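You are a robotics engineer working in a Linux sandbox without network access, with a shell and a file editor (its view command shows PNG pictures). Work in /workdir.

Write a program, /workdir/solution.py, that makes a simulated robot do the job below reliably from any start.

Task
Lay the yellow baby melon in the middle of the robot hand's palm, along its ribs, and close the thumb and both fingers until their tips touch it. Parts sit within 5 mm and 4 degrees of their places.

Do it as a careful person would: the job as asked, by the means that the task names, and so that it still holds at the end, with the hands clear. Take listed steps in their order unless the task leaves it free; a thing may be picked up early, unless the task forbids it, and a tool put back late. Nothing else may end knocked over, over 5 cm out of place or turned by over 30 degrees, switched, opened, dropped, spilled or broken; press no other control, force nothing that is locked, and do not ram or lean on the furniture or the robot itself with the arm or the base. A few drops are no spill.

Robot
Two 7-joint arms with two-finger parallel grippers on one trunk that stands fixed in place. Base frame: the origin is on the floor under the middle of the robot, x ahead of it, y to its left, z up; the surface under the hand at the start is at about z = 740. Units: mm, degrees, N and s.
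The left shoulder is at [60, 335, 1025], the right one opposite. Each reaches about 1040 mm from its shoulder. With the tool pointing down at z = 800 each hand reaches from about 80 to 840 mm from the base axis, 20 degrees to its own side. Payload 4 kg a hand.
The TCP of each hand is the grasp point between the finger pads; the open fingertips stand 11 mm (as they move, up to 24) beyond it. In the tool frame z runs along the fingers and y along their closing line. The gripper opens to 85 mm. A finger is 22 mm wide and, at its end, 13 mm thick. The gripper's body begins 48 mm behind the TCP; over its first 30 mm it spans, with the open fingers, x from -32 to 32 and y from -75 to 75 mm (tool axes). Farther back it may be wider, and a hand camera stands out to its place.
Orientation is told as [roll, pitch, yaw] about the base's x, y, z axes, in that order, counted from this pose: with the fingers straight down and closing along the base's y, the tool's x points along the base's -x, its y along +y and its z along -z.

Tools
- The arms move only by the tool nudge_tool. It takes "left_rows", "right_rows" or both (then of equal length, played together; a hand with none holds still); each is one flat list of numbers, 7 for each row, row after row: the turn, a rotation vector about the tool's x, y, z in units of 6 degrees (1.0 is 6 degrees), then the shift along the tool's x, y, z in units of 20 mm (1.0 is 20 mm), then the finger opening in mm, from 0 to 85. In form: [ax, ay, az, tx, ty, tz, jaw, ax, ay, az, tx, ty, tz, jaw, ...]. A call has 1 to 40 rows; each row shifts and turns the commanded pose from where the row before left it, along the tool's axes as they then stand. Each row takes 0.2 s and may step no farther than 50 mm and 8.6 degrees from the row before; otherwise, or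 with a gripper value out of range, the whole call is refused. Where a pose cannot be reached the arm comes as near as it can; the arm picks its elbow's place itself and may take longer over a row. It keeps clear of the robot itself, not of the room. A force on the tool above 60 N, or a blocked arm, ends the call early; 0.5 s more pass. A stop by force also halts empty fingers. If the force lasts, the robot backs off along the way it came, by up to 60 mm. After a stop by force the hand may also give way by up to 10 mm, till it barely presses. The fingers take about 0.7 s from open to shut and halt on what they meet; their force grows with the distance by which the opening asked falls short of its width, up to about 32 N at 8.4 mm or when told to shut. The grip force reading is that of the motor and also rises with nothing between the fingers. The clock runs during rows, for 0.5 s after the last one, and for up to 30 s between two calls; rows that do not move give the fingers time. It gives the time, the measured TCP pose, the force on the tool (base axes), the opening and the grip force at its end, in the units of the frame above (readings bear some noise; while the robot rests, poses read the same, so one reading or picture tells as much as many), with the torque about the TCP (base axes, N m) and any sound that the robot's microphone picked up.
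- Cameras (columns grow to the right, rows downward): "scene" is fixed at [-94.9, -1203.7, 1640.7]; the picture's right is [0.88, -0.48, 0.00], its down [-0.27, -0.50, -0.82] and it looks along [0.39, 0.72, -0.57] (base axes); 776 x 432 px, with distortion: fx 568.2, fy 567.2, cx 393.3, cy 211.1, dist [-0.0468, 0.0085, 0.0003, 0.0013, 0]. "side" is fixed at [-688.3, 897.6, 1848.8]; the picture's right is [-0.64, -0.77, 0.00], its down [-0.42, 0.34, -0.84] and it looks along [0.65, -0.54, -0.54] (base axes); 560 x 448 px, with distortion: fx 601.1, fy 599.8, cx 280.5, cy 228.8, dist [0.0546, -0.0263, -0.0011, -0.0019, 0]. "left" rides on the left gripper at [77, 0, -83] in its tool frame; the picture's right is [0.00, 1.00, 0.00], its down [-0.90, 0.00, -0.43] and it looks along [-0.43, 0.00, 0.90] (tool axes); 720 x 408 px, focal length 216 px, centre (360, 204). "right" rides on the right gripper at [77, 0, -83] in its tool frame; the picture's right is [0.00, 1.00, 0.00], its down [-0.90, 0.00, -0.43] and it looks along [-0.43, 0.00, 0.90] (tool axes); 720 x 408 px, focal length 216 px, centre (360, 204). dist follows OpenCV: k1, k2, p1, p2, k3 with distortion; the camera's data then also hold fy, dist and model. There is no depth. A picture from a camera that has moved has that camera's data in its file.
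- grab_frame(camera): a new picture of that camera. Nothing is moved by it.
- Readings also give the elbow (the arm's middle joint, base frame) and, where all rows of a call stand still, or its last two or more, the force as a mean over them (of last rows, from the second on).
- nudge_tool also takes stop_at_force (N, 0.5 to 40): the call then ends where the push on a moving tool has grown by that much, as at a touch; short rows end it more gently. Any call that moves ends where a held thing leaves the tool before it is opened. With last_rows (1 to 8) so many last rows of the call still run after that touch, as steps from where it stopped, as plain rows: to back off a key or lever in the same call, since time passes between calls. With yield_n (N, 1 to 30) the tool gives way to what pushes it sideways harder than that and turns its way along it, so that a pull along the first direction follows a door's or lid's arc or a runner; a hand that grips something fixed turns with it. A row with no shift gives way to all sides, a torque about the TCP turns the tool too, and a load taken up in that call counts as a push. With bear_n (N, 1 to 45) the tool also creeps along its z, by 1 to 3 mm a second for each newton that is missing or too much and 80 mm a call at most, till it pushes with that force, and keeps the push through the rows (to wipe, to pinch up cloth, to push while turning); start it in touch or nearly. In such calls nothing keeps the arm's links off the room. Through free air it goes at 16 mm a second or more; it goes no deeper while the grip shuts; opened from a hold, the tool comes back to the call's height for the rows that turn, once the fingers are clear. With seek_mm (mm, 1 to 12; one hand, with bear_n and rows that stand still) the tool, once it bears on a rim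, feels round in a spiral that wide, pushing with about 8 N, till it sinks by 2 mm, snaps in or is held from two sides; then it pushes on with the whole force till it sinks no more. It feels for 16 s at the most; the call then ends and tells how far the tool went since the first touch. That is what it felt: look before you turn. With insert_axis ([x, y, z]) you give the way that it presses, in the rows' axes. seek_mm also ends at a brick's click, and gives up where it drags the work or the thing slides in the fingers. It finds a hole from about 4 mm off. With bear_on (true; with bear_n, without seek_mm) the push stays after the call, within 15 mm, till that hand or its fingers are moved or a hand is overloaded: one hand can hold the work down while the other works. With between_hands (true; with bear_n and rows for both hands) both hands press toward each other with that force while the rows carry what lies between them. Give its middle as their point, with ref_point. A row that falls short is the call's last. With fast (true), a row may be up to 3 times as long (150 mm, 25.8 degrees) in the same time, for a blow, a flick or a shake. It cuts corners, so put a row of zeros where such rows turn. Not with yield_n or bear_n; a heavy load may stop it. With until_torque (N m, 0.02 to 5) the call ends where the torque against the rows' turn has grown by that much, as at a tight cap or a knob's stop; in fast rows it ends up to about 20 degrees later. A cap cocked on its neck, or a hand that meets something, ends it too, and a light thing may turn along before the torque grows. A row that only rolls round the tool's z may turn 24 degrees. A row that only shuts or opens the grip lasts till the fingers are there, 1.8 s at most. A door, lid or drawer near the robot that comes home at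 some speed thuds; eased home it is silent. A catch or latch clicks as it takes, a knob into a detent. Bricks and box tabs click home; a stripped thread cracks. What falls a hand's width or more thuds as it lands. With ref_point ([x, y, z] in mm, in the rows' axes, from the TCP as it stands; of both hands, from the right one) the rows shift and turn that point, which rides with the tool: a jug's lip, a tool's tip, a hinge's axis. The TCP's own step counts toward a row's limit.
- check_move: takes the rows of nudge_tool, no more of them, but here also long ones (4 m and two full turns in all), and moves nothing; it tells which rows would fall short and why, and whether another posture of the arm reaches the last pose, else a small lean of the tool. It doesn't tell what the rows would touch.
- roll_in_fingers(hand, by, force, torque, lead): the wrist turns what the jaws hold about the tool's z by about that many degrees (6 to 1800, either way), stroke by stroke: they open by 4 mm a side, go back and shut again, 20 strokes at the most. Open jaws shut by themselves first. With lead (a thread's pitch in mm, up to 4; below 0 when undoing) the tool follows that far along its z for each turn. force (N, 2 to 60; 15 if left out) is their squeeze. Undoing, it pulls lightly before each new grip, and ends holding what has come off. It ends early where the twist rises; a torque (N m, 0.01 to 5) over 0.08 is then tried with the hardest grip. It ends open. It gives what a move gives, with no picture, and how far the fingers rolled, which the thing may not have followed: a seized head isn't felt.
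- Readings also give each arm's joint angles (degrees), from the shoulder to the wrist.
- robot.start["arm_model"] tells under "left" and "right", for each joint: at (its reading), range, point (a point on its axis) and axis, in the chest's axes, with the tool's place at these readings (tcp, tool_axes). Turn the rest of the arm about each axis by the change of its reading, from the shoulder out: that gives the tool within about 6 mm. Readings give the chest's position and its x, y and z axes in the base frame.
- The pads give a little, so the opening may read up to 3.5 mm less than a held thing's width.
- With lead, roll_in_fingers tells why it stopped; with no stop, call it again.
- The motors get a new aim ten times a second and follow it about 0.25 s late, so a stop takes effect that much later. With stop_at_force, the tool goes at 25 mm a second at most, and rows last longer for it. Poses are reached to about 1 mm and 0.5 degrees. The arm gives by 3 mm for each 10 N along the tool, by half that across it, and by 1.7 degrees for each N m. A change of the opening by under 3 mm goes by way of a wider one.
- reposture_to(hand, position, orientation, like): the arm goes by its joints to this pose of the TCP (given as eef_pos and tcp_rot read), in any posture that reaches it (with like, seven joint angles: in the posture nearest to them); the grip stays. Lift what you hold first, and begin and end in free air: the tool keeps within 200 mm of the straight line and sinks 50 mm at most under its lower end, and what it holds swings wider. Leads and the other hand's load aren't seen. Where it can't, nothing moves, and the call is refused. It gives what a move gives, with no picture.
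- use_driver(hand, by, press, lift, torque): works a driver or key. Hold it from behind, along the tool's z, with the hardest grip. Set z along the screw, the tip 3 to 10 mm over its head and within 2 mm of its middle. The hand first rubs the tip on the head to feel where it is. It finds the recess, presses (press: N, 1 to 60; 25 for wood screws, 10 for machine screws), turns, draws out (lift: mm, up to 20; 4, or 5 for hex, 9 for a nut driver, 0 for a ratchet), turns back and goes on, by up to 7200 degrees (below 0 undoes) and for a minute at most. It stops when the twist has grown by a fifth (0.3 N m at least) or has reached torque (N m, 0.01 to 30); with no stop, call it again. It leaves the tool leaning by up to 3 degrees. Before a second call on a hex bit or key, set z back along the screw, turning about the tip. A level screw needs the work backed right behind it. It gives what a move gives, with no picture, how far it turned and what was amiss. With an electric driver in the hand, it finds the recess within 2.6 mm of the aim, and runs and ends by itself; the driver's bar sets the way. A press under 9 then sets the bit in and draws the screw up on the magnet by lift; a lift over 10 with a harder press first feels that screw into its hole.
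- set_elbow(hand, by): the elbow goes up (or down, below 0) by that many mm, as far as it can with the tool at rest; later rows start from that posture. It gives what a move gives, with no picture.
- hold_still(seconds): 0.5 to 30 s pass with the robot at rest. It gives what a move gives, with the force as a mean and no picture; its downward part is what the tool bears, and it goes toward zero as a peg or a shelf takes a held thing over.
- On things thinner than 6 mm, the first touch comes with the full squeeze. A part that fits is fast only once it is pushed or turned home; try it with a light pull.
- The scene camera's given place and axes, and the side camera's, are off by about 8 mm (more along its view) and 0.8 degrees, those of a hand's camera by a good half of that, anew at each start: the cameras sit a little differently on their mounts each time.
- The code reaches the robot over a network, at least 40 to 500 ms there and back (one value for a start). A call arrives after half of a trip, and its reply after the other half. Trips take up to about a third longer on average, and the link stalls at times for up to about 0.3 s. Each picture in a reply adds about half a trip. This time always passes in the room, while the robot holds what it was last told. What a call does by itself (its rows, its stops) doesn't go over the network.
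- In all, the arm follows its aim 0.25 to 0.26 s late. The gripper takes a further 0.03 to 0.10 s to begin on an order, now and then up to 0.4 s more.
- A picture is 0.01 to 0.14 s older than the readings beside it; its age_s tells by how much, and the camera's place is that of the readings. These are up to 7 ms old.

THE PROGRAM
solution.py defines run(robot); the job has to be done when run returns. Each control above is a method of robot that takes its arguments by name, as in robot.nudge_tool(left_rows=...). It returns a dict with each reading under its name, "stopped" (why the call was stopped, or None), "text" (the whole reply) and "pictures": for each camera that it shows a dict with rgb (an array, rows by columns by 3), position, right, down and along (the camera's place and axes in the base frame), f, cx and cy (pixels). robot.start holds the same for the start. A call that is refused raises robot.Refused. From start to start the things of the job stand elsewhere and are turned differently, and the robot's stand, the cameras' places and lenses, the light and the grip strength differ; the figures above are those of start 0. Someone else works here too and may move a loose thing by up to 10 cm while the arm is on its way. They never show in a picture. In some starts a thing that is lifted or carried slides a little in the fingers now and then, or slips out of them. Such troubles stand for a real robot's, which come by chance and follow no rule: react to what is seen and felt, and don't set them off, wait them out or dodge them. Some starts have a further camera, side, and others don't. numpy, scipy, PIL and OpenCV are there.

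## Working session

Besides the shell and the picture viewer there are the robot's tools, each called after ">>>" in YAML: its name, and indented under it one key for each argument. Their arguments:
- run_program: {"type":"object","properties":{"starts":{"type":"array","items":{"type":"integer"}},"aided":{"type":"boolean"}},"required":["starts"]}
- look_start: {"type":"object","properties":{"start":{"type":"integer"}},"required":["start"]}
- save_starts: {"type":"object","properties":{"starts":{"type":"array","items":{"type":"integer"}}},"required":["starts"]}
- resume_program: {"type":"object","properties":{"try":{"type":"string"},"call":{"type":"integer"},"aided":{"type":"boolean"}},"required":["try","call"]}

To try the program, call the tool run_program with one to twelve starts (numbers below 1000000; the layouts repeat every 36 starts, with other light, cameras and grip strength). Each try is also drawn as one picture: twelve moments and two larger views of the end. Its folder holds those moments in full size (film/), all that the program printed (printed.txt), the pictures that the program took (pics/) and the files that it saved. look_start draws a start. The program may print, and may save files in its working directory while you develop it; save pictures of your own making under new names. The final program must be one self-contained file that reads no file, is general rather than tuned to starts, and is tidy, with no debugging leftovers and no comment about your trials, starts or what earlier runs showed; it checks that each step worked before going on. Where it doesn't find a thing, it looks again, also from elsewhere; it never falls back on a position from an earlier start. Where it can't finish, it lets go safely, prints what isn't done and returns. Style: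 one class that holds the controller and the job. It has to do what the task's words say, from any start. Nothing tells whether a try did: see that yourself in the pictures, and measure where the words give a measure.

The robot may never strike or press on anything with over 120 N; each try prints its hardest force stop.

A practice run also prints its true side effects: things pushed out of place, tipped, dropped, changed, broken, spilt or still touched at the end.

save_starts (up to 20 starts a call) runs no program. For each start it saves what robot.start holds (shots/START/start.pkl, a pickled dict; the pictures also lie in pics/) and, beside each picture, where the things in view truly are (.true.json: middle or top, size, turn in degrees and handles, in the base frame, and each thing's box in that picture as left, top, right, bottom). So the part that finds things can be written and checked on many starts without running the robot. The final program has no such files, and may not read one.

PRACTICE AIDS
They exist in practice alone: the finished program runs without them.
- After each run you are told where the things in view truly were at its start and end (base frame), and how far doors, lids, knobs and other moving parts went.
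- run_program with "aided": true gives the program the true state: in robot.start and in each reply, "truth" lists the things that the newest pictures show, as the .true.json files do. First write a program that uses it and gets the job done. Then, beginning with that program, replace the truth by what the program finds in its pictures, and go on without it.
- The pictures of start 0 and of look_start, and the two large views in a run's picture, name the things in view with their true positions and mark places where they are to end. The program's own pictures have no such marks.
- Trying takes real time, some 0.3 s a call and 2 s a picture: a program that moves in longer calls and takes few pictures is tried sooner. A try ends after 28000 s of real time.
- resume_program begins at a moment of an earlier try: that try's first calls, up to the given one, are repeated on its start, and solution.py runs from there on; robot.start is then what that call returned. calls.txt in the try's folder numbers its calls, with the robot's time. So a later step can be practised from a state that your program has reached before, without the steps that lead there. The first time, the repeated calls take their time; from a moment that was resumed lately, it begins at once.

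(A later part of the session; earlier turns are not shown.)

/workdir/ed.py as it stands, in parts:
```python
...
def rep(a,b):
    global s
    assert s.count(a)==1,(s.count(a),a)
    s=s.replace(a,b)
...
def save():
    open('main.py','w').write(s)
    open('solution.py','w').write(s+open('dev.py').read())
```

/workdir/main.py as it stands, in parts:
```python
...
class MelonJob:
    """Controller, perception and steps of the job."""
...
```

```bash
cd /workdir && sed -n 660,1000p main.py; cat dev.py; cat scen.py; cat ed.py
```

```text
        held *= [1, 1, 1] if held[2, 2] < 0 else [-1, 1, -1]
        rotations = [self.turn((self.rig[3] + flip) * UP) @ held.T for flip in (0, 180)]
        return [(self.to_world(self.rig, SEAT) - rotation @ centre, rotation) for rotation in rotations]

    def table_poses(self):
        """The nearest poses that put the held melon on the table with room all round it."""
        position, rotation = self.pose(self.hand)
        spots = np.array(list(product(range(320, 620, 30), range(-400, 420, 30), [TABLE + MELON_RADIUS])))
        spots = spots[(self.rig_distance(self.to_local(self.rig, spots)) > 100) & (self.leaflet_distance(spots) > 130)]
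        spots = spots[np.argsort(norm(spots - position, axis=1))]
        return [(spot - rotation @ self.grip["melon"][0], rotation) for spot in spots[:40:3]]

    def grasps(self):
        """Ways down to a grip across the melon that keep clear of everything else, as (cost, hand, way)."""
        centre, axis = self.melon
        ready, holding = self.gripper_balls(READY), self.gripper_balls(2 * MELON_RADIUS)
        side = np.cross(UP, axis) / norm(np.cross(UP, axis))
        options = []
        for toward, flip, lean, shift in product((1, -1), (1, -1), (0, 15, 25, 35, 45, 55, 65), (0, 8, 16)):
            up = self.turn(side * toward * lean) @ np.cross(axis, side)
            if up[2] < 0.4 or (lean > 45 and shift == 0):
                continue
            rotation = np.column_stack([np.cross(flip * side, -up), flip * side, -up])
            position = centre + toward * shift * axis + 3 * UP
            lowest = (position[2] + holding[:48, :3] @ rotation[2] - holding[:48, 3]).min()
            position[2] += np.clip(self.rig[2] + 10 - lowest, 0, 6)
            held = rotation.T @ (centre - position), rotation.T @ axis
            melon = self.melon_balls(*held)
            way = [(position + 90 * up, rotation), (position, rotation)]
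            way.insert(0, self.from_above(way[0], np.vstack([ready, melon])))
            lifted = [way[0], way[1], (position + 12 * up, rotation)]
            room = min(self.clearance(way, ready), self.clearance(way, holding), self.clearance(lifted, melon) + 4)
            cost = lean / 10 + shift / 5 + max(0, 9 - room) + 2 * max(0, -rotation[2, 0])
            for hand in HANDS if room > 2.5 + 3 * self.blocked else ():
                twist = max(0, abs(self.wrist_twist(hand, way[0])) - 90)
                regrip = not any(self.comfortable(hand, [pose]) for pose in self.palm_poses(*held))
                options.append((cost + twist / 100 + 4 * regrip, hand, way))
        return options

    def shoves(self):
        """Ways for the shut gripper to push the melon away from the rig, as (cost, hand, way)."""
        centre, axis = self.melon
        balls = self.gripper_balls(SHUT)
        options = []
        for azimuth in range(0, 360, 15):
            push = self.direction(azimuth)
            track = self.melon_balls(centre, axis)[:, :3] + np.arange(0, 71, 10)[:, None, None] * push
            room = self.rig_distance(self.to_local(self.rig, track)).min(1)
            if room.min() < min(room[0], MELON_RADIUS) - 1 or track[-1, 1, 0] < min(centre[0], 280):
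                continue
            behind = centre - (self.melon_reach(push, axis) + 32) * push
            for swing, lean, heading in product(range(-90, 91, 45), (10, 35, 60), range(0, 360, 90)):
                up = self.direction(azimuth + 180 + swing, 90 - lean)
                way = [(behind + offset, self.attitude(azimuth + heading, up))
                       for offset in (84 * up, 14 * up, 14 * up + 88 * push)]
                if self.clearance(way, balls) > 4 and self.clearance(way[:2], balls, True) > 0:
                    way.insert(0, self.from_above(way[0], balls))
                    options += [(lean / 10 - room[-1] / 10, hand, way) for hand in HANDS]
        return options

    def approach(self, options, opening):
        """Bring a hand to the beginning of the cheapest way within its reach, and return that way."""
        options = [(cost + 2 * (hand != self.hand), hand, way) for cost, hand, way in options
                   if self.comfortable(hand, way)]
        options.sort(key=lambda option: option[0])
        for hand in dict.fromkeys(hand for _, hand, _ in options):
            if self.calibrated(hand):
                self.make_room(hand)
                self.set_jaw(hand, opening)
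                way = self.travel(hand, [way for _, owner, way in options if owner == hand][:16])
                if way is not None:
                    self.hand = hand
                    return way
        return None

    def holding(self):
        return 42 < self.state[f"{self.hand}_opening"] < 62

    def back_out(self, hand, way):
        """Return to the beginning of a way that the tool is somewhere along."""
        poses = way[:1] + self.steps(way[0], way[1:], 10, 8)
        here = np.argmin([norm(position - self.pose(hand)[0]) for position, _ in poses])
        return self.move(hand, poses[max(here - 1, 0)::-1])

    def way_out(self, hand, way):
        """The way back from the end of this one, as far as the first pose with room around and above it."""
        poses, balls = [], self.tool_balls(hand)
        for pose in self.steps(way[-1], way[-2::-1], 8, 8):
            poses.append(pose)
            if self.from_above(pose, balls)[0][2] <= pose[0][2]:
                break
        return poses

    def shove(self):
        """Push the melon out of a place where it cannot be gripped; return where it should be now."""
        way = None if self.in_palm() else self.approach(self.shoves(), SHUT)
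        if way is None:
            raise RuntimeError("there is no free way to the melon")
        spot = self.melon[0]
        if self.move(self.hand, way[:3], step=5, stop_at_force=4):
            self.move(self.hand, way[3:], step=4, stop_at_force=6)
            spot = spot + self.pose(self.hand)[0] - way[2][0]
        self.back_out(self.hand, way)
        return spot

    def pick(self, way):
        """Go down the way, grip the melon and lift it; False if it has moved or is not in the fingers."""
        hand = self.hand
        if not (self.move(hand, way[:2], step=8, stop_at_force=8) and self.still_there()
                and self.move(hand, way[1:], step=5, stop_at_force=4) and self.still_there()):
            self.blocked += bool(self.state["stopped"]) and not self.in_palm()
            self.back_out(hand, way)
            return False
        centre, axis = self.melon
        position, rotation = self.pose(hand)
        self.set_jaw(hand, SHUT)
        if not self.holding():
            self.set_jaw(hand, READY)
            self.back_out(hand, way)
            return False
        centre, axis = rotation.T @ (centre - position) * [1, 0, 1], rotation.T @ axis * [1, 0, 1]
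        self.grip = {"melon": (centre, axis / norm(axis)), "way": way}
        self.melon, self.blocked = None, 0
        self.move(hand, self.way_out(hand, way))
        return self.holding()

    def set_down(self, pose):
        """Lower the held melon toward the pose till it rests, open the fingers and draw back along them."""
        hand = self.hand
        position, rotation = pose
        if self.move(hand, [(position + 24 * UP, rotation)], step=5, stop_at_force=5):
            self.move(hand, [(position + 22 * UP, rotation)], step=2)
        heights = []
        while self.holding() and len(heights) < 4:
            self.move(hand, [(position - 10 * UP, rotation)], step=1, stop_at_force=3)
            heights.append(self.pose(hand)[0][2] - position[2])
            if heights[-1] < 3 or (len(heights) > 1 and heights[-2] - heights[-1] < 1.5):
                break
        self.grip = None
        self.set_jaw(hand, READY)
        self.move(hand, [(self.pose(hand)[0] - 90 * rotation[:, 2], rotation)], step=10)

    def lay(self):
        """Lay the melon in the palm or, where this grip cannot, in the open for a better one; return its place."""
        hand, balls = self.hand, self.tool_balls(self.hand)
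        centre, axis = self.grip["melon"]
        goals = sorted(self.palm_poses(centre, axis),
                       key=lambda pose: abs(self.wrist_twist(hand, pose)) - 500 * pose[1][0, 2])
        way = self.travel(hand, ([self.from_above(goal, balls, 24), goal] for goal in goals + self.table_poses()))
        if not self.holding():
            return None
        if way is None:
            raise RuntimeError("there is no free way to the palm")
        self.set_down(way[-1])
        return way[-1][0] + way[-1][1] @ centre

    def after_slip(self):
        """Raise the empty hand while the melon comes to rest; return where to look for it first."""
        self.grip = None
        position, rotation = self.pose(self.hand)
        self.move(self.hand, [(np.r_[position[:2], max(position[2], TABLE + 190)], rotation)], step=10, still=8)
        return np.r_[position[:2], TABLE + MELON_RADIUS]

    def seat_melon(self):
        """Pick and lay the melon till it is seen to lie right."""
        self.find_melon(self.first_views)
        for attempt in range(14):
            if self.seated(*((3.0, 2.8) if attempt < 6 else (3.8, 3.3))):
                return
            spot = self.melon[0]
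            way = self.approach(self.grasps(), READY)
            if way is None:
                spot = self.shove()
            elif self.pick(way):
                spot = self.lay()
            if self.grip is not None:
                spot = self.after_slip()
            self.melon = None
            self.find_melon([], spot)
        raise RuntimeError("the melon does not lie right")

    # Closing the digits

    def push_pose(self, name, angle, heading, gap=0.0):
        """Pose at which the shut gripper's end meets the back of the digit's tip.

        Toward the end the contact creeps outward along the tip, so that friction cannot wedge it.
        """
        side = DIGITS[name][1]
        lean = max(0.0, 40 - angle * 40 / 45)
        along = np.interp(angle, (62, 90), (33, 41)) * self.direction(side * 90, angle + 60)
        contact = self.digit(name, angle)[1] + along + (TIP_RADIUS + gap) * self.direction(side * 90, angle - 30)
        up = self.direction(side * 90, 90 - lean)
        position = contact + 22 * up + 8 * self.direction(side * 90, -lean)
        return self.to_world(self.rig, position), self.turn(self.rig[3] * UP) @ self.attitude(heading, up)

    def close_digit(self, name):
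        """Push the digit round till the melon stops it, and draw back."""
        begin = max(0.0, self.angles[name] - 15)
        outward = self.direction(self.rig[3] + DIGITS[name][1] * 90)
        swept = np.append(np.arange(begin, 74, 3), 74)
        balls = self.gripper_balls(SHUT)
        ways = []
        for heading in (180, 0):
            behind = self.push_pose(name, begin, heading, 15)
            beside = (behind[0] + 25 * outward + 40 * UP, behind[1])
            ways.append([self.from_above(beside, balls), beside, behind]
                        + [self.push_pose(name, angle, heading) for angle in (begin, max(begin, 45), 90)])
        for hand in sorted(HANDS, key=lambda hand: self.stretch(hand, ways[0][2])):
            self.make_room(hand)
            self.set_jaw(hand, SHUT)
            way = self.travel(hand, ways)
            if way is not None:
                break
        else:
            raise RuntimeError(f"the {name} is out of reach")
        heading = 180 if way is ways[0] else 0
        self.move(hand, way[1:2], step=15)
        poses = [self.push_pose(name, angle, heading) for angle in swept]
        angle = swept[-1]
        if self.move(hand, way[2:3] + poses, step=5, stop_at_force=12):
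            while angle < 92 and not self.resisted(hand, outward):
                start = self.push_pose(name, angle, heading)
                angle += 1
                self.move(hand, [self.push_pose(name, angle, heading)], start=start, still=4)
        else:
            angle = swept[np.argmin([norm(pose[0] - self.pose(hand)[0]) for pose in poses])]
        self.angles[name] = angle
        position, rotation = self.pose(hand)
        clear = position - 14 * rotation[:, 2]
        self.move(hand, [(clear, rotation), self.from_above((clear + 15 * outward, rotation), balls, 10)], step=6)

    def resisted(self, hand, outward):
        """Whether the tool is pushed outward harder than a free digit would, by two readings."""
        first = np.dot(self.state[f"{hand}_contact_force"], outward)
        if first < 1.8:
            return False
        self.state = self.robot.hold_still(seconds=0.8)
        return (first + np.dot(self.state[f"{hand}_contact_force"], outward)) / 2 > 2.3

    def close_hand(self):
        """Close the digits till pictures show each tip on the melon. The thumb yields to the fingers: press it again."""
        apart = [*DIGITS, "thumb"]
        for _ in range(4):
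            for name in apart:
                self.close_digit(name)
            if not self.measure_melon(self.to_world(self.rig, SEAT)) or not self.seated(4.5, 4):
                self.undone.insert(0, "keep the melon in the middle of the palm")
                raise RuntimeError("the melon is not seen in its place")
            apart = [name for name in DIGITS if self.gap(name) > 2.5]
            self.undone = [f"close the {name}" for name in apart]
            if not apart:
                return
        raise RuntimeError("not every tip stays on the melon")

    # The job

    def withdraw(self):
        """Put down whatever is still held and take both hands away."""
        if self.grip is not None and self.holding():
            way = self.grip["way"]
            if self.travel(self.hand, [way]):
                self.move(self.hand, way[1:2], step=8, stop_at_force=8)
                self.set_down(way[-1])
            else:
                position, rotation = self.pose(self.hand)
                self.set_down((np.r_[position[:2], TABLE + MELON_RADIUS + 5], rotation))
        for hand in HANDS:
            self.park(hand)

    def run(self):
        try:
            for hand in HANDS:
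                self.unwind(hand)
                self.overview(hand)
            self.find_leaflet()
            self.find_rig()
            self.seat_melon()
            self.undone.pop(0)
            self.close_hand()
        except (RuntimeError, self.robot.Refused) as trouble:
            print(f"Stopped: {trouble}. Not done: {', '.join(self.undone)}.")
        try:
            self.withdraw()
        except (RuntimeError, self.robot.Refused) as trouble:
            print(f"The hands are not parked: {trouble}.")
        if not self.undone:
            print("The melon lies in the palm, and the thumb and both fingers touch it.")


def run(robot):
    MelonJob(robot).run()


import pickle, traceback
def run(robot):
    np.set_printoptions(suppress=True, precision=1, linewidth=200)
    log = open("log.txt", "w")
    def say(*a): print(*a, file=log, flush=True)
    T = {}
    def note(r):
        t = r.get("truth")
        if isinstance(t, dict): t = t["things"]
        for x in t or []: T[x["name"]] = x
    def tr():
        m = T.get("baby melon")
        return (m["centre"], m["yaw"], m["tilt"], [T.get("robot " + n, {}).get("now") for n in DIGITS]) if m else ""
    class Spy:
        Refused = robot.Refused
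        start = robot.start
        n = 0; pics = 0
        def __getattr__(self, name):
            f = getattr(robot, name)
            def call(**k):
                Spy.n += 1
                try: r = f(**k)
                except robot.Refused as e:
                    say("     REFUSED", name, e); raise
                note(r)
                if name == "check_move": say("     check", r["text"][:150])
                elif name == "grab_frame":
                    Spy.pics += 1
                    pic = dict(r["pictures"][k["camera"]]); pic.update(truth=r.get("truth"), cam=k["camera"], before={a: b for a, b in job.state.items() if a not in ("pictures", "truth")})
                    pickle.dump(pic, open("p%02d.pkl" % Spy.pics, "wb")); say("     pic", Spy.pics, tr())
                else:
                    h = k.get("hand") or ("left" if "left_rows" in k else "right" if "right_rows" in k else "")
                    if h: say("    ", Spy.n, "t", r["time"], h[0], len(k.get(h + "_rows", [])) // 7, r[h + "_eef_pos"], r[h + "_tcp_rot"], "F", r[h + "_contact_force"], "o", r[h + "_opening"], "j", [round(a) for a in r[h + "_joint angles"]], "e", round(r[h + "_elbow"][2]), (r["stopped"] or "")[:60], r.get("sound") or "", tr())
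                    else: say("     hold", r["left_contact_force"], r["right_contact_force"])
                return r
            return call
    note(robot.start)
    job = MelonJob(Spy())
    def wrap(name, show):
        f = getattr(job, name)
        def g(*a, **k):
            if show is None: say(name, *a)
            r = f(*a, **k)
            if show: say(name, "->", show(r))
            return r
        setattr(job, name, g)
    def mel(m): return None if m is None else (m[0], round(float(np.degrees(np.arctan2(m[1][1], m[1][0]))), 1), round(float(np.degrees(np.arcsin(m[1][2]))), 1))
    for n in ("shove", "lay", "close_digit", "withdraw"): wrap(n, None)
    wrap("fit_rig", lambda r: (r[0], r[1], round(r[2], 2)))
    wrap("fit_melon", mel); wrap("still_there", str); wrap("pick", str); wrap("lay", str)
    wrap("measure_melon", lambda r: (r, mel(job.melon), job.melon and job.to_local(job.rig, job.melon[0]), [float(a) for a in job.angles.values()]))
    wrap("gap", lambda r: round(float(r), 1))
    try: job.run()
    except Exception:
        traceback.print_exc(); say(traceback.format_exc())
    print("t", job.state["time"], "calls", Spy.n, "pics", Spy.pics)

SCEN = {  # layout melon xy -> (start spot in rig frame, yaw, push azimuth, push length)
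    (455, 258): ((140, 0), 90, 180, 52),
    (485, 103): ((0, 195), 0, 270, 92),
    (439, 185): ((-140, 5), 90, 0, 52),
    (556, 148): ((0, -195), 0, 90, 92),
    (514, 126): ((45, 195), 150, 270, 85),
    (553, 270): ((145, -60), 60, 180, 52),
}
_seat = MelonJob.seat_melon
def seat(self):
    T = {t["name"]: t for t in self.robot.start["truth"]} if not isinstance(self.robot.start["truth"], dict) else {t["name"]: t for t in self.robot.start["truth"]["things"]}
    c = np.array(T["baby melon"]["centre"][:2])
    (x, y), yaw, az, L = SCEN[min(SCEN, key=lambda k: norm(c - k))]
    self.find_melon(self.first_views)
    while not self.pick(self.approach(self.grasps(), READY)):
        self.grip = None; spot = self.melon[0] if self.melon else self.pose(self.hand)[0]; self.melon = None; self.find_melon([], spot)
    centre, axis = self.grip["melon"]
    spot = self.to_world(self.rig, [x, y, MELON_RADIUS])
    rots = [self.turn(yaw * UP) @ r for _, r in self.palm_poses(centre, axis)]
    goals = [(spot - r @ centre, r) for r in rots]
    balls = self.tool_balls(self.hand)
    way = self.travel(self.hand, [[self.from_above(g, balls, 24), g] for g in goals])
    self.set_down(way[-1])
    self.melon = (spot, self.direction(yaw))
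    push = self.direction(az); balls = self.gripper_balls(SHUT)
    behind = spot - (self.melon_reach(push, self.melon[1]) + 24) * push
    opts = []
    for swing, lean, heading in product((0, -30, 30, 60, -60), (10, 35, 50), range(0, 360, 90)):
        up = self.direction(az + 180 + swing, 90 - lean)
        way = [(behind + o, self.attitude(az + heading, up)) for o in (84 * up, 14 * up, 14 * up + (L + 12) * push)]
        if self.clearance(way, balls) > 4:
            way.insert(0, self.from_above(way[0], balls)); opts += [(lean / 10 + abs(swing) / 30, h, way) for h in HANDS]
    way = self.approach(opts, SHUT)
    self.move(self.hand, way[1:], step=3, stop_at_force=3); self.back_out(self.hand, way)
    print("SETUP DONE", self.robot.n, self.state["time"])
    self.melon = None
    _seat(self)
    raise RuntimeError("seated, test over")
MelonJob.seat_melon = seat
s=open('main.py').read()
def rep(a,b):
    global s
    assert s.count(a)==1,(s.count(a),a)
    s=s.replace(a,b)
def between(a,b,new):
    global s
    assert s.count(a)==1,(s.count(a),a)
    i=s.index(a); k=s.index(b,i)
    s=s[:i]+new+s[k:]
def save():
    open('main.py','w').write(s)
    open('solution.py','w').write(s+open('dev.py').read())
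```

```bash
cd /workdir && cp main.py main_v3.py && awk 'length>120{print FILENAME": "FNR": "length}' main.py; python -m pyflakes main.py 2>&1 | head; python - <<'E'
import re
s=open('/workdir/main.py').read()
for n in re.findall(r'def (\w+)',s):
    if len(re.findall(r'\b'+n+r'\b',s))<2: print("unused",n)
for n in re.findall(r'\b([A-Z][A-Z_]+)\b',s):
    if len(re.findall(r'\b'+n+r'\b',s))<2: print("unused",n)
E
cat sm.py; cat noside.py; ls runs | tail -20
```

```text
main.py: 901: 121
python3.13: No module named pyflakes
unused __init__
unused TCP
unused MORPH_OPEN
import glob,re,sys
for d in sorted(glob.glob(f'runs/{sys.argv[1]}_start*')):
    L=open(d+'/log.txt').read().splitlines(); out=[]; last=None; seen=False; ev=[]
    for l in L:
        m=re.search(r'\(\[([-\d., ]+)\], ([-\d.]+), (\d+), \[([-\d., ]+)\]\)$',l)
        if m: last=m.group(4); pos=m.group(1)+' '+m.group(2)
        if l.startswith('close_digit') or l.startswith('withdraw'):
            if seen: out.append(last)
            seen=True
        if l.startswith('measure_melon'):
            k=re.findall(r'array\(\[([^\]]+)\]\), ([-\d.]+)?',l)
            ev.append('M(%s y%s)'%(re.sub(r'\s+','',k[1][0]),k[0][1]) if len(k)>1 else 'M-')
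        elif l.startswith('fit_rig'): ev.append('R')
        elif l.startswith('pick -> False'): ev.append('nopick')
        elif l.startswith('shove'): ev.append('shove')
        elif 'left the tool' in l: ev.append('SLIP')
        elif 'REFUSED' in l: ev.append('REFUSED')
        elif 'would fall' in l: ev.append('x')
    print(d[5:],' '.join(ev)); print('      ',' | '.join(out))

_init = MelonJob.__init__
def init(self, robot):
    robot.start["pictures"].pop("side", None)
    _init(self, robot)
MelonJob.__init__ = init
_fl = MelonJob.find_leaflet
def fl(self):
    o = self.search
    def w(*a):
        r = o(*a); print("leaflet", round(r[0], 2), r[1]); return r
    self.search = w; _fl(self); del self.search
    print("rig", [(round(s, 2), r.tolist()) for s, r in (self.spot_rig(v) for v in self.first_views if v["name"] in HANDS)])
MelonJob.find_leaflet = fl
015_start3
015_start9
016_start105
016_start106
016_start78
016_start81
016_start82
016_start83
016_start85
016_start87
016_start90
016_start91
016_start96
016_start97
017_start81
017_start82
017_start83
017_start87
017_start90
017_start97
```

```bash
cd /workdir && python - <<'E'
from ed import *
rep('''"""Close the digits till pictures show each tip on the melon. The thumb yields to the fingers: press it again."""''',
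    '''"""Close the digits till pictures show each tip on the melon. The thumb gives way, so it is pressed twice."""''')
save()
E
cat > stage.py <<'E'

_lay = MelonJob.lay
def lay(self):
    if not getattr(self, "staged", False):
        self.staged = True
        real = self.palm_poses
        self.palm_poses = lambda *a: [(p + [900, 0, 0], r) for p, r in real(*a)]
        try: return _lay(self)
        finally: del self.palm_poses
    return _lay(self)
MelonJob.lay = lay
E
cat main.py dev.py stage.py > solution.py; awk 'length>120{print FILENAME": "FNR": "length}' main.py
```

```text
(no output)
```

>>> run_program:
  starts: [78,85,91]
  aided: true

```text
start 78: the program ran to its end; ended at 365 s after 185 calls; force stops 0; side effects: none; picture: runs/018_start78/film.png
truly, at the start (base frame, mm): baby melon middle [390.0, -74.0, 767.0], turned 74.0 degrees; robot back finger middle [487.0, -300.0, 826.0], turned to -0.0 degrees (shut 0.0, open 96.0); robot front finger middle [452.0, -300.0, 826.0], turned to -0.0 degrees (shut 0.0, open 96.0); robot thumb middle [470.0, -140.0, 826.0], turned to -0.0 degrees (shut 0.0, open 96.0); melon rest middle [440.0, 30.0, 744.0], turned -90.0 degrees; leaflet middle [726.0, -384.0, 873.0], turned -75.0 degrees
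truly, at the end (base frame, mm): baby melon middle [467.0, -221.0, 851.0], turned 0.0 degrees; robot front finger middle [452.0, -262.0, 851.0], turned to 79.7 degrees (shut 0.0, open 96.0); robot back finger middle [487.0, -261.0, 851.0], turned to 80.9 degrees (shut 0.0, open 96.0); robot thumb middle [470.0, -179.0, 851.0], turned to 81.4 degrees (shut 0.0, open 96.0)
truly, parts that move: robot back finger turns from 0 (shut) to 96 (open) degrees: -0 at the start, -0 to 81 on the way, 80.9 at the end; robot front finger turns from 0 (shut) to 96 (open) degrees: -0 at the start, -0 to 79.8 on the way, 79.7 at the end; robot thumb turns from 0 (shut) to 96 (open) degrees: -0 at the start, -0 to 81.6 on the way, 81.4 at the end
The melon lies in the palm, and the thumb and both fingers touch it.
t 364.8 calls 185 pics 26

start 85: the program ran to its end; ended at 366 s after 183 calls; force stops 0; side effects: none; picture: runs/018_start85/film.png
truly, at the start (base frame, mm): baby melon middle [381.0, -76.0, 767.0], turned -179.0 degrees; leaflet middle [636.0, -401.0, 873.0], turned -94.0 degrees; robot thumb middle [370.0, -140.0, 826.0], turned to -0.0 degrees (shut 0.0, open 96.0); robot back finger middle [387.0, -300.0, 826.0], turned to -0.0 degrees (shut 0.0, open 96.0); robot front finger middle [352.0, -300.0, 826.0], turned to -0.0 degrees (shut 0.0, open 96.0); melon rest middle [340.0, 30.0, 744.0], turned -90.0 degrees
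truly, at the end (base frame, mm): baby melon middle [371.0, -220.0, 851.0], turned 179.0 degrees; robot front finger middle [352.0, -261.0, 851.0], turned to 81.4 degrees (shut 0.0, open 96.0); robot back finger middle [387.0, -261.0, 851.0], turned to 81.0 degrees (shut 0.0, open 96.0); robot thumb middle [370.0, -179.0, 851.0], turned to 80.3 degrees (shut 0.0, open 96.0); leaflet middle [636.0, -401.0, 873.0], turned -94.0 degrees
truly, parts that move: robot thumb turns from 0 (shut) to 96 (open) degrees: -0 at the start, -0 to 80.3 on the way, 80.3 at the end; robot back finger turns from 0 (shut) to 96 (open) degrees: -0 at the start, -0 to 81.2 on the way, 81 at the end; robot front finger turns from 0 (shut) to 96 (open) degrees: -0 at the start, -0 to 81.7 on the way, 81.4 at the end
The melon lies in the palm, and the thumb and both fingers touch it.
t 365.5 calls 183 pics 26

start 91: the program ran to its end; ended at 387 s after 165 calls; force stops 0; side effects: none; picture: runs/018_start91/film.png
truly, at the start (base frame, mm): baby melon middle [332.0, 119.0, 767.0], turned -2.0 degrees; robot back finger middle [388.0, -100.0, 826.0], turned to -0.0 degrees (shut 0.0, open 96.0); robot front finger middle [353.0, -100.0, 826.0], turned to -0.0 degrees (shut 0.0, open 96.0); robot thumb middle [370.0, 60.0, 826.0], turned to -0.0 degrees (shut 0.0, open 96.0); melon rest middle [340.0, 230.0, 744.0], turned -90.0 degrees; leaflet middle [617.0, -357.0, 873.0], turned -93.0 degrees
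truly, at the end (base frame, mm): baby melon middle [369.0, -21.0, 851.0], turned 1.0 degrees; leaflet middle [617.0, -357.0, 873.0], turned -93.0 degrees; melon rest middle [340.0, 230.0, 744.0], turned -90.0 degrees
truly, parts that move: robot back finger turns from 0 (shut) to 96 (open) degrees: -0 at the start, -0 to 80.9 on the way, 80.8 at the end; robot front finger turns from 0 (shut) to 96 (open) degrees: -0 at the start, -0 to 80 on the way, 79.9 at the end; robot thumb turns from 0 (shut) to 96 (open) degrees: -0 at the start, -0 to 81.7 on the way, 81.3 at the end
The melon lies in the palm, and the thumb and both fingers touch it.
t 387.1 calls 165 pics 21
```

```bash
cd /workdir && python sm.py 018; grep -n "^lay" runs/018_start*/log.txt
```

```text
018_start78 R M(-79.3,146.3,25.4 y-106.0) SLIP nopick M(-81.9,144.8,25. y-108.4) M(-89.4,179.,25.3 y71.5) M(-2.2,-0.1,108.8 y-0.9) M(-2.2,-1.3,109. y178.7)
       81.6, -0.0, -0.0 | 81.4, 79.8, -0.0 | 81.3, 79.8, 81.0 | 81.4, 79.7, 80.9
018_start85 R M(10.7,144.1,25.6 y0.4) M(70.8,209.8,25.6 y0.4) SLIP M(67.,177.9,25.7 y2.0) M(0.8,1.1,109.9 y179.7) M(0.7,0.7,109.8 y179.4)
       80.3, -0.0, -0.0 | 80.1, 81.6, -0.0 | 80.0, 81.6, 81.2 | 80.3, 81.4, 81.0
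018_start91 R M(-37.8,138.7,25.1 y178.2) M(-50.7,184.7,25. y177.1) M(-1.,-1.3,109.5 y1.0) M(-1.9,0.5,108.5 y-0.7)
       81.6, -0.0, -0.0 | 81.4, 80.0, -0.0 | 81.1, 80.0, 80.9 | 81.3, 79.9, 80.8
runs/018_start78/log.txt:73:lay
runs/018_start78/log.txt:81:lay -> [380.  -40.  766.5]
runs/018_start78/log.txt:106:lay
runs/018_start78/log.txt:115:lay -> [ 469.1 -220.6  852.1]
runs/018_start85/log.txt:48:lay
runs/018_start85/log.txt:56:lay -> [440.  -10.  766.5]
runs/018_start85/log.txt:81:lay
runs/018_start85/log.txt:84:lay -> None
runs/018_start85/log.txt:110:lay
runs/018_start85/log.txt:118:lay -> [ 369.9 -219.9  851.2]
runs/018_start91/log.txt:48:lay
runs/018_start91/log.txt:56:lay -> [320.  170.  766.5]
runs/018_start91/log.txt:81:lay
runs/018_start91/log.txt:89:lay -> [370.5 -20.3 851.8]
```

View /workdir/runs/018_start78/film.png

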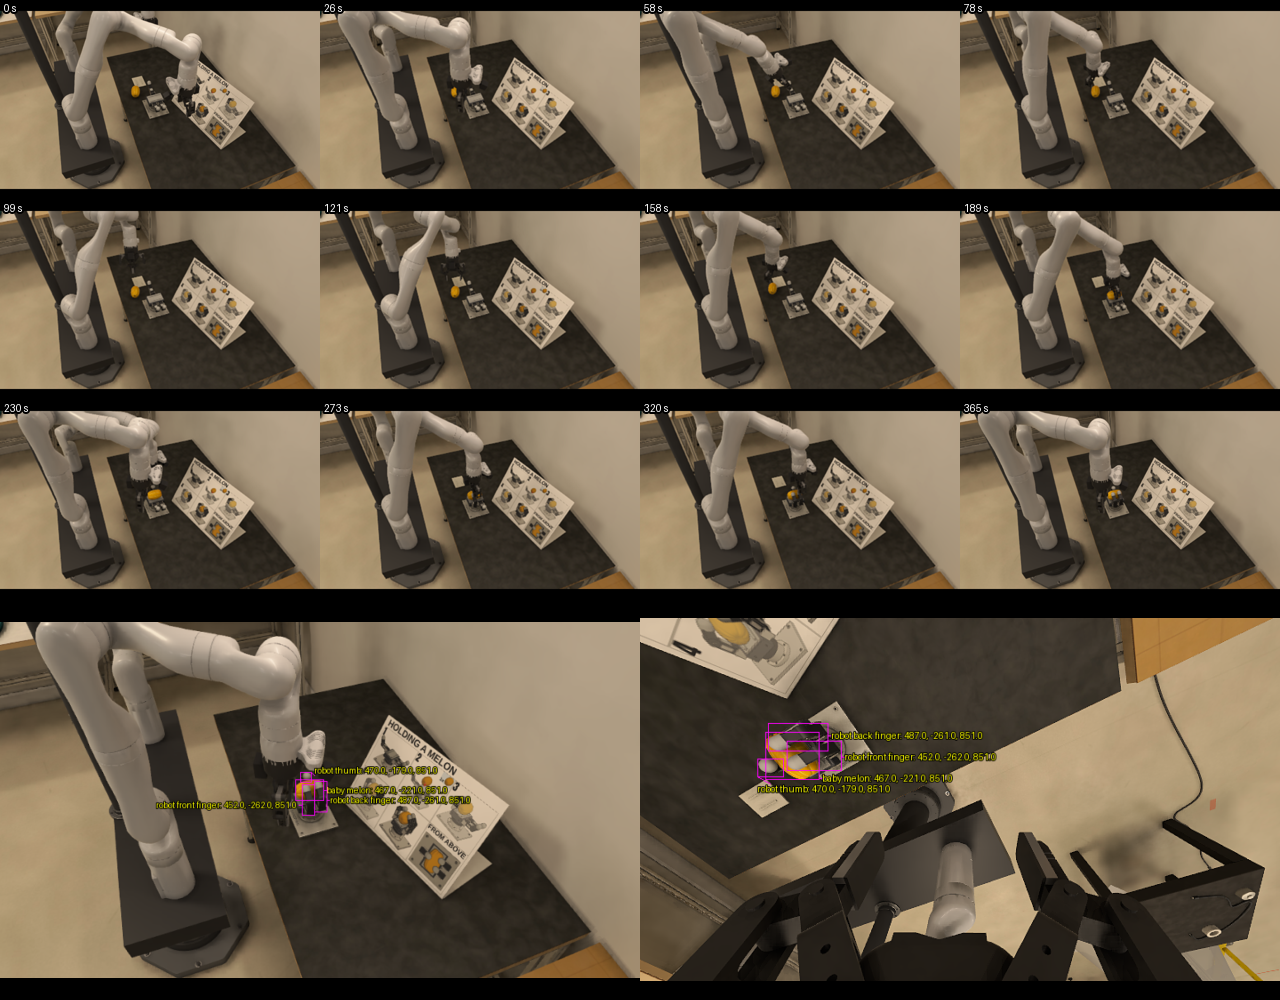

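```bash
cd /workdir && cp main.py solution.py && cp main.py main_v4.py && python -c "import solution" && tail -5 solution.py
```

```text
            print("The melon lies in the palm, and the thumb and both fingers touch it.")


def run(robot):
    MelonJob(robot).run()
```

>>> run_program:
  starts: [108,109,110,111,112,113,114,115,116,117,118,119]

```text
start 108: the program ran to its end; ended at 311 s after 153 calls; force stops 0; side effects: none; picture: runs/019_start108/film.png
truly, at the start (base frame, mm): baby melon middle [455.0, 258.0, 767.0], turned -44.0 degrees; robot thumb middle [370.0, -40.0, 826.0], turned to -0.0 degrees (shut 0.0, open 96.0); robot back finger middle [387.0, -200.0, 826.0], turned to -0.0 degrees (shut 0.0, open 96.0); robot front finger middle [352.0, -200.0, 826.0], turned to -0.0 degrees (shut 0.0, open 96.0); melon rest middle [340.0, 130.0, 744.0], turned -90.0 degrees
truly, at the end (base frame, mm): baby melon middle [369.0, -121.0, 851.0], turned 0.0 degrees; robot front finger middle [352.0, -162.0, 851.0], turned to 80.2 degrees (shut 0.0, open 96.0); robot back finger middle [387.0, -161.0, 851.0], turned to 80.8 degrees (shut 0.0, open 96.0); leaflet middle [673.0, -474.0, 873.0], turned -91.0 degrees
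truly, parts that move: robot thumb turns from 0 (shut) to 96 (open) degrees: -0 at the start, -0 to 81.3 on the way, 81.2 at the end; robot back finger turns from 0 (shut) to 96 (open) degrees: -0 at the start, -0 to 81 on the way, 80.8 at the end; robot front finger turns from 0 (shut) to 96 (open) degrees: -0 at the start, -0 to 80.5 on the way, 80.2 at the end
The melon lies in the palm, and the thumb and both fingers touch it.

start 109: the program ran to its end; ended at 260 s after 137 calls; force stops 0; side effects: none; picture: runs/019_start109/film.png
truly, at the start (base frame, mm): baby melon middle [485.0, 103.0, 767.0], turned -32.0 degrees; robot back finger middle [387.0, -150.0, 826.0], turned to -0.0 degrees (shut 0.0, open 96.0); robot front finger middle [352.0, -150.0, 826.0], turned to -0.0 degrees (shut 0.0, open 96.0); robot thumb middle [370.0, 10.0, 826.0], turned to -0.0 degrees (shut 0.0, open 96.0); melon rest middle [340.0, 180.0, 744.0], turned -90.0 degrees; leaflet middle [723.0, -355.0, 873.0], turned -89.0 degrees
truly, at the end (base frame, mm): baby melon middle [369.0, -70.0, 851.0], turned 0.0 degrees; robot front finger middle [352.0, -111.0, 851.0], turned to 80.7 degrees (shut 0.0, open 96.0); robot back finger middle [387.0, -111.0, 851.0], turned to 81.1 degrees (shut 0.0, open 96.0)
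truly, parts that move: robot back finger turns from 0 (shut) to 96 (open) degrees: -0 at the start, -0 to 81.2 on the way, 81.1 at the end; robot front finger turns from 0 (shut) to 96 (open) degrees: -0 at the start, -0 to 80.7 on the way, 80.7 at the end; robot thumb turns from 0 (shut) to 96 (open) degrees: -0 at the start, -0 to 81.4 on the way, 80.8 at the end
The melon lies in the palm, and the thumb and both fingers touch it.

start 110: the program ran to its end; ended at 309 s after 136 calls; force stops 0; side effects: none; picture: runs/019_start110/film.png
truly, at the start (base frame, mm): baby melon middle [251.0, 56.0, 767.0], turned -112.0 degrees; robot back finger middle [387.0, -200.0, 826.0], turned to -0.0 degrees (shut 0.0, open 96.0); robot front finger middle [352.0, -200.0, 826.0], turned to -0.0 degrees (shut 0.0, open 96.0); robot thumb middle [370.0, -40.0, 826.0], turned to -0.0 degrees (shut 0.0, open 96.0); leaflet middle [701.0, -376.0, 873.0], turned -100.0 degrees; melon rest middle [340.0, 130.0, 744.0], turned -90.0 degrees
truly, at the end (base frame, mm): baby melon middle [370.0, -120.0, 851.0], turned 179.0 degrees; robot front finger middle [352.0, -161.0, 851.0], turned to 81.4 degrees (shut 0.0, open 96.0); robot back finger middle [387.0, -161.0, 851.0], turned to 81.2 degrees (shut 0.0, open 96.0)
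truly, parts that move: robot back finger turns from 0 (shut) to 96 (open) degrees: -0 at the start, -0 to 81.3 on the way, 81.2 at the end; robot front finger turns from 0 (shut) to 96 (open) degrees: -0 at the start, -0 to 81.5 on the way, 81.4 at the end; robot thumb turns from 0 (shut) to 96 (open) degrees: -0 at the start, -0 to 80.5 on the way, 80.3 at the end
The melon lies in the palm, and the thumb and both fingers touch it.

start 111: the program ran to its end; ended at 307 s after 144 calls; force stops 0; side effects: none; picture: runs/019_start111/film.png
truly, at the start (base frame, mm): baby melon middle [439.0, 185.0, 767.0], turned 69.0 degrees; robot back finger middle [387.0, -200.0, 826.0], turned to -0.0 degrees (shut 0.0, open 96.0); robot front finger middle [352.0, -200.0, 826.0], turned to -0.0 degrees (shut 0.0, open 96.0); robot thumb middle [370.0, -40.0, 826.0], turned to -0.0 degrees (shut 0.0, open 96.0); melon rest middle [340.0, 130.0, 744.0], turned -90.0 degrees; leaflet middle [650.0, -273.0, 873.0], turned -70.0 degrees
truly, at the end (base frame, mm): baby melon middle [372.0, -122.0, 851.0], turned -178.0 degrees; robot front finger middle [352.0, -162.0, 851.0], turned to 80.1 degrees (shut 0.0, open 96.0); robot back finger middle [387.0, -162.0, 851.0], turned to 79.8 degrees (shut 0.0, open 96.0)
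truly, parts that move: robot back finger turns from 0 (shut) to 96 (open) degrees: -0 at the start, -0 to 80.2 on the way, 79.8 at the end; robot front finger turns from 0 (shut) to 96 (open) degrees: -0 at the start, -0 to 80.4 on the way, 80.1 at the end; robot thumb turns from 0 (shut) to 96 (open) degrees: -0 at the start, -0 to 81.8 on the way, 81.7 at the end
The melon lies in the palm, and the thumb and both fingers touch it.

start 112: the program ran to its end; ended at 293 s after 137 calls; force stops 0; side effects: none; picture: runs/019_start112/film.png
truly, at the start (base frame, mm): baby melon middle [246.0, 12.0, 767.0], turned 83.0 degrees; robot back finger middle [388.0, -250.0, 826.0], turned to -0.0 degrees (shut 0.0, open 96.0); robot front finger middle [353.0, -250.0, 826.0], turned to -0.0 degrees (shut 0.0, open 96.0); robot thumb middle [370.0, -90.0, 826.0], turned to -0.0 degrees (shut 0.0, open 96.0); leaflet middle [681.0, -427.0, 873.0], turned -103.0 degrees; melon rest middle [340.0, 80.0, 744.0], turned -90.0 degrees
truly, at the end (base frame, mm): baby melon middle [370.0, -170.0, 851.0], turned 0.0 degrees; robot front finger middle [353.0, -211.0, 851.0], turned to 80.5 degrees (shut 0.0, open 96.0); robot back finger middle [388.0, -211.0, 851.0], turned to 80.8 degrees (shut 0.0, open 96.0); robot thumb middle [370.0, -129.0, 851.0], turned to 81.0 degrees (shut 0.0, open 96.0); leaflet middle [681.0, -427.0, 873.0], turned -103.0 degrees
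truly, parts that move: robot back finger turns from 0 (shut) to 96 (open) degrees: -0 at the start, -0 to 81.1 on the way, 80.8 at the end; robot front finger turns from 0 (shut) to 96 (open) degrees: -0 at the start, -0 to 80.7 on the way, 80.5 at the end; robot thumb turns from 0 (shut) to 96 (open) degrees: -0 at the start, -0 to 81.3 on the way, 81 at the end
The melon lies in the palm, and the thumb and both fingers touch it.

start 113: the program ran to its end; ended at 347 s after 160 calls; force stops 0; side effects: none; picture: runs/019_start113/film.png
truly, at the start (base frame, mm): baby melon middle [274.0, 30.0, 767.0], turned -131.0 degrees; robot back finger middle [387.0, -250.0, 826.0], turned to -0.0 degrees (shut 0.0, open 96.0); robot thumb middle [370.0, -90.0, 826.0], turned to -0.0 degrees (shut 0.0, open 96.0); robot front finger middle [352.0, -250.0, 826.0], turned to -0.0 degrees (shut 0.0, open 96.0); melon rest middle [340.0, 80.0, 744.0], turned -90.0 degrees
truly, at the end (base frame, mm): baby melon middle [366.0, -171.0, 851.0], turned 0.0 degrees; robot front finger middle [352.0, -212.0, 851.0], turned to 79.6 degrees (shut 0.0, open 96.0); robot back finger middle [387.0, -211.0, 851.0], turned to 81.0 degrees (shut 0.0, open 96.0); robot thumb middle [370.0, -129.0, 851.0], turned to 81.1 degrees (shut 0.0, open 96.0)
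truly, parts that move: robot back finger turns from 0 (shut) to 96 (open) degrees: -0 at the start, -0 to 81.2 on the way, 81 at the end; robot thumb turns from 0 (shut) to 96 (open) degrees: -0 at the start, -0 to 81.4 on the way, 81.1 at the end; robot front finger turns from 0 (shut) to 96 (open) degrees: -0 at the start, -0 to 79.8 on the way, 79.6 at the end
The melon lies in the palm, and the thumb and both fingers touch it.

start 114: the program ran to its end; ended at 319 s after 136 calls; force stops 0; side effects: none; picture: runs/019_start114/film.png
truly, at the start (base frame, mm): baby melon middle [390.0, -74.0, 767.0], turned 74.0 degrees; robot thumb middle [470.0, -140.0, 826.0], turned to -0.0 degrees (shut 0.0, open 96.0); robot back finger middle [487.0, -300.0, 826.0], turned to -0.0 degrees (shut 0.0, open 96.0); robot front finger middle [452.0, -300.0, 826.0], turned to -0.0 degrees (shut 0.0, open 96.0); leaflet middle [726.0, -384.0, 873.0], turned -75.0 degrees; melon rest middle [440.0, 30.0, 744.0], turned -90.0 degrees
truly, at the end (base frame, mm): baby melon middle [468.0, -221.0, 851.0], turned 0.0 degrees; robot front finger middle [452.0, -262.0, 851.0], turned to 80.0 degrees (shut 0.0, open 96.0); robot back finger middle [487.0, -261.0, 851.0], turned to 80.7 degrees (shut 0.0, open 96.0); robot thumb middle [470.0, -179.0, 851.0], turned to 81.3 degrees (shut 0.0, open 96.0)
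truly, parts that move: robot thumb turns from 0 (shut) to 96 (open) degrees: -0 at the start, -0 to 81.5 on the way, 81.3 at the end; robot back finger turns from 0 (shut) to 96 (open) degrees: -0 at the start, -0 to 80.9 on the way, 80.7 at the end; robot front finger turns from 0 (shut) to 96 (open) degrees: -0 at the start, -0 to 80.1 on the way, 80 at the end
The melon lies in the palm, and the thumb and both fingers touch it.

start 115: the program ran to its end; ended at 313 s after 149 calls; force stops 0; side effects: none; picture: runs/019_start115/film.png
truly, at the start (base frame, mm): baby melon middle [251.0, 206.0, 767.0], turned 78.0 degrees; robot back finger middle [387.0, -150.0, 826.0], turned to -0.0 degrees (shut 0.0, open 96.0); robot front finger middle [352.0, -150.0, 826.0], turned to -0.0 degrees (shut 0.0, open 96.0); robot thumb middle [370.0, 10.0, 826.0], turned to -0.0 degrees (shut 0.0, open 96.0); leaflet middle [647.0, -315.0, 873.0], turned -88.0 degrees; melon rest middle [340.0, 180.0, 744.0], turned -90.0 degrees
truly, at the end (base frame, mm): baby melon middle [369.0, -69.0, 851.0], turned 0.0 degrees; leaflet middle [647.0, -315.0, 873.0], turned -88.0 degrees; robot front finger middle [352.0, -111.0, 851.0], turned to 81.3 degrees (shut 0.0, open 96.0); robot back finger middle [387.0, -111.0, 851.0], turned to 81.8 degrees (shut 0.0, open 96.0)
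truly, parts that move: robot back finger turns from 0 (shut) to 96 (open) degrees: -0 at the start, -0 to 82 on the way, 81.8 at the end; robot front finger turns from 0 (shut) to 96 (open) degrees: -0 at the start, -0 to 81.4 on the way, 81.3 at the end; robot thumb turns from 0 (shut) to 96 (open) degrees: -0 at the start, -0 to 80.5 on the way, 80.1 at the end
The melon lies in the palm, and the thumb and both fingers touch it.

start 116: the program ran to its end; ended at 265 s after 137 calls; force stops 0; side effects: none; picture: runs/019_start116/film.png
truly, at the start (base frame, mm): baby melon middle [369.0, -43.0, 767.0], turned 118.0 degrees; robot back finger middle [487.0, -300.0, 826.0], turned to -0.0 degrees (shut 0.0, open 96.0); robot front finger middle [452.0, -300.0, 826.0], turned to -0.0 degrees (shut 0.0, open 96.0); robot thumb middle [470.0, -140.0, 826.0], turned to -0.0 degrees (shut 0.0, open 96.0); melon rest middle [440.0, 30.0, 744.0], turned -90.0 degrees; leaflet middle [788.0, -522.0, 873.0], turned -90.0 degrees
truly, at the end (base frame, mm): baby melon middle [471.0, -220.0, 851.0], turned 0.0 degrees; robot front finger middle [452.0, -261.0, 851.0], turned to 80.8 degrees (shut 0.0, open 96.0); robot back finger middle [487.0, -261.0, 851.0], turned to 80.8 degrees (shut 0.0, open 96.0); robot thumb middle [470.0, -179.0, 851.0], turned to 80.8 degrees (shut 0.0, open 96.0)
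truly, parts that move: robot back finger turns from 0 (shut) to 96 (open) degrees: -0 at the start, -0 to 81 on the way, 80.8 at the end; robot front finger turns from 0 (shut) to 96 (open) degrees: -0 at the start, -0 to 80.9 on the way, 80.8 at the end; robot thumb turns from 0 (shut) to 96 (open) degrees: -0 at the start, -0 to 81.5 on the way, 80.8 at the end
The melon lies in the palm, and the thumb and both fingers touch it.

start 117: the program ran to its end; ended at 290 s after 139 calls; force stops 0; side effects: none; picture: runs/019_start117/film.png
truly, at the start (base frame, mm): baby melon middle [556.0, 148.0, 767.0], turned 44.0 degrees; robot back finger middle [487.0, -150.0, 826.0], turned to -0.0 degrees (shut 0.0, open 96.0); robot front finger middle [452.0, -150.0, 826.0], turned to -0.0 degrees (shut 0.0, open 96.0); robot thumb middle [470.0, 10.0, 826.0], turned to -0.0 degrees (shut 0.0, open 96.0); melon rest middle [440.0, 180.0, 744.0], turned -90.0 degrees; leaflet middle [830.0, -255.0, 873.0], turned -86.0 degrees
truly, at the end (base frame, mm): baby melon middle [470.0, -71.0, 851.0], turned 0.0 degrees
truly, parts that move: robot back finger turns from 0 (shut) to 96 (open) degrees: -0 at the start, -0 to 80.8 on the way, 80.7 at the end; robot front finger turns from 0 (shut) to 96 (open) degrees: -0 at the start, -0 to 80.5 on the way, 80.4 at the end; robot thumb turns from 0 (shut) to 96 (open) degrees: -0 at the start, -0 to 81.7 on the way, 81.1 at the end
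The melon lies in the palm, and the thumb and both fingers touch it.

start 118: the program ran to its end; ended at 283 s after 137 calls; force stops 0; side effects: none; picture: runs/019_start118/film.png
truly, at the start (base frame, mm): baby melon middle [584.0, 89.0, 767.0], turned -8.0 degrees; robot front finger middle [453.0, -150.0, 826.0], turned to -0.0 degrees (shut 0.0, open 96.0); robot back finger middle [488.0, -150.0, 826.0], turned to -0.0 degrees (shut 0.0, open 96.0); robot thumb middle [470.0, 10.0, 826.0], turned to -0.0 degrees (shut 0.0, open 96.0); melon rest middle [440.0, 180.0, 744.0], turned -90.0 degrees
truly, at the end (base frame, mm): baby melon middle [469.0, -71.0, 851.0], turned 0.0 degrees
truly, parts that move: robot front finger turns from 0 (shut) to 96 (open) degrees: -0 at the start, -0 to 80 on the way, 79.9 at the end; robot back finger turns from 0 (shut) to 96 (open) degrees: -0 at the start, -0 to 80.9 on the way, 80.7 at the end; robot thumb turns from 0 (shut) to 96 (open) degrees: -0 at the start, -0 to 81.6 on the way, 81.3 at the end
The melon lies in the palm, and the thumb and both fingers touch it.

start 119: the program ran to its end; ended at 268 s after 133 calls; force stops 0; side effects: none; picture: runs/019_start119/film.png
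truly, at the start (base frame, mm): baby melon middle [514.0, 126.0, 767.0], turned 65.0 degrees; robot back finger middle [437.0, -150.0, 826.0], turned to -0.0 degrees (shut 0.0, open 96.0); robot front finger middle [402.0, -150.0, 826.0], turned to -0.0 degrees (shut 0.0, open 96.0); robot thumb middle [420.0, 10.0, 826.0], turned to -0.0 degrees (shut 0.0, open 96.0); melon rest middle [390.0, 180.0, 744.0], turned -90.0 degrees
truly, at the end (base frame, mm): baby melon middle [421.0, -70.0, 851.0], turned -180.0 degrees; robot front finger middle [402.0, -111.0, 851.0], turned to 81.3 degrees (shut 0.0, open 96.0); robot back finger middle [437.0, -111.0, 851.0], turned to 81.1 degrees (shut 0.0, open 96.0)
truly, parts that move: robot back finger turns from 0 (shut) to 96 (open) degrees: -0 at the start, -0 to 81.5 on the way, 81.1 at the end; robot front finger turns from 0 (shut) to 96 (open) degrees: -0 at the start, -0 to 81.5 on the way, 81.3 at the end; robot thumb turns from 0 (shut) to 96 (open) degrees: -0 at the start, -0 to 80.4 on the way, 80.3 at the end
The melon lies in the palm, and the thumb and both fingers touch it.
```

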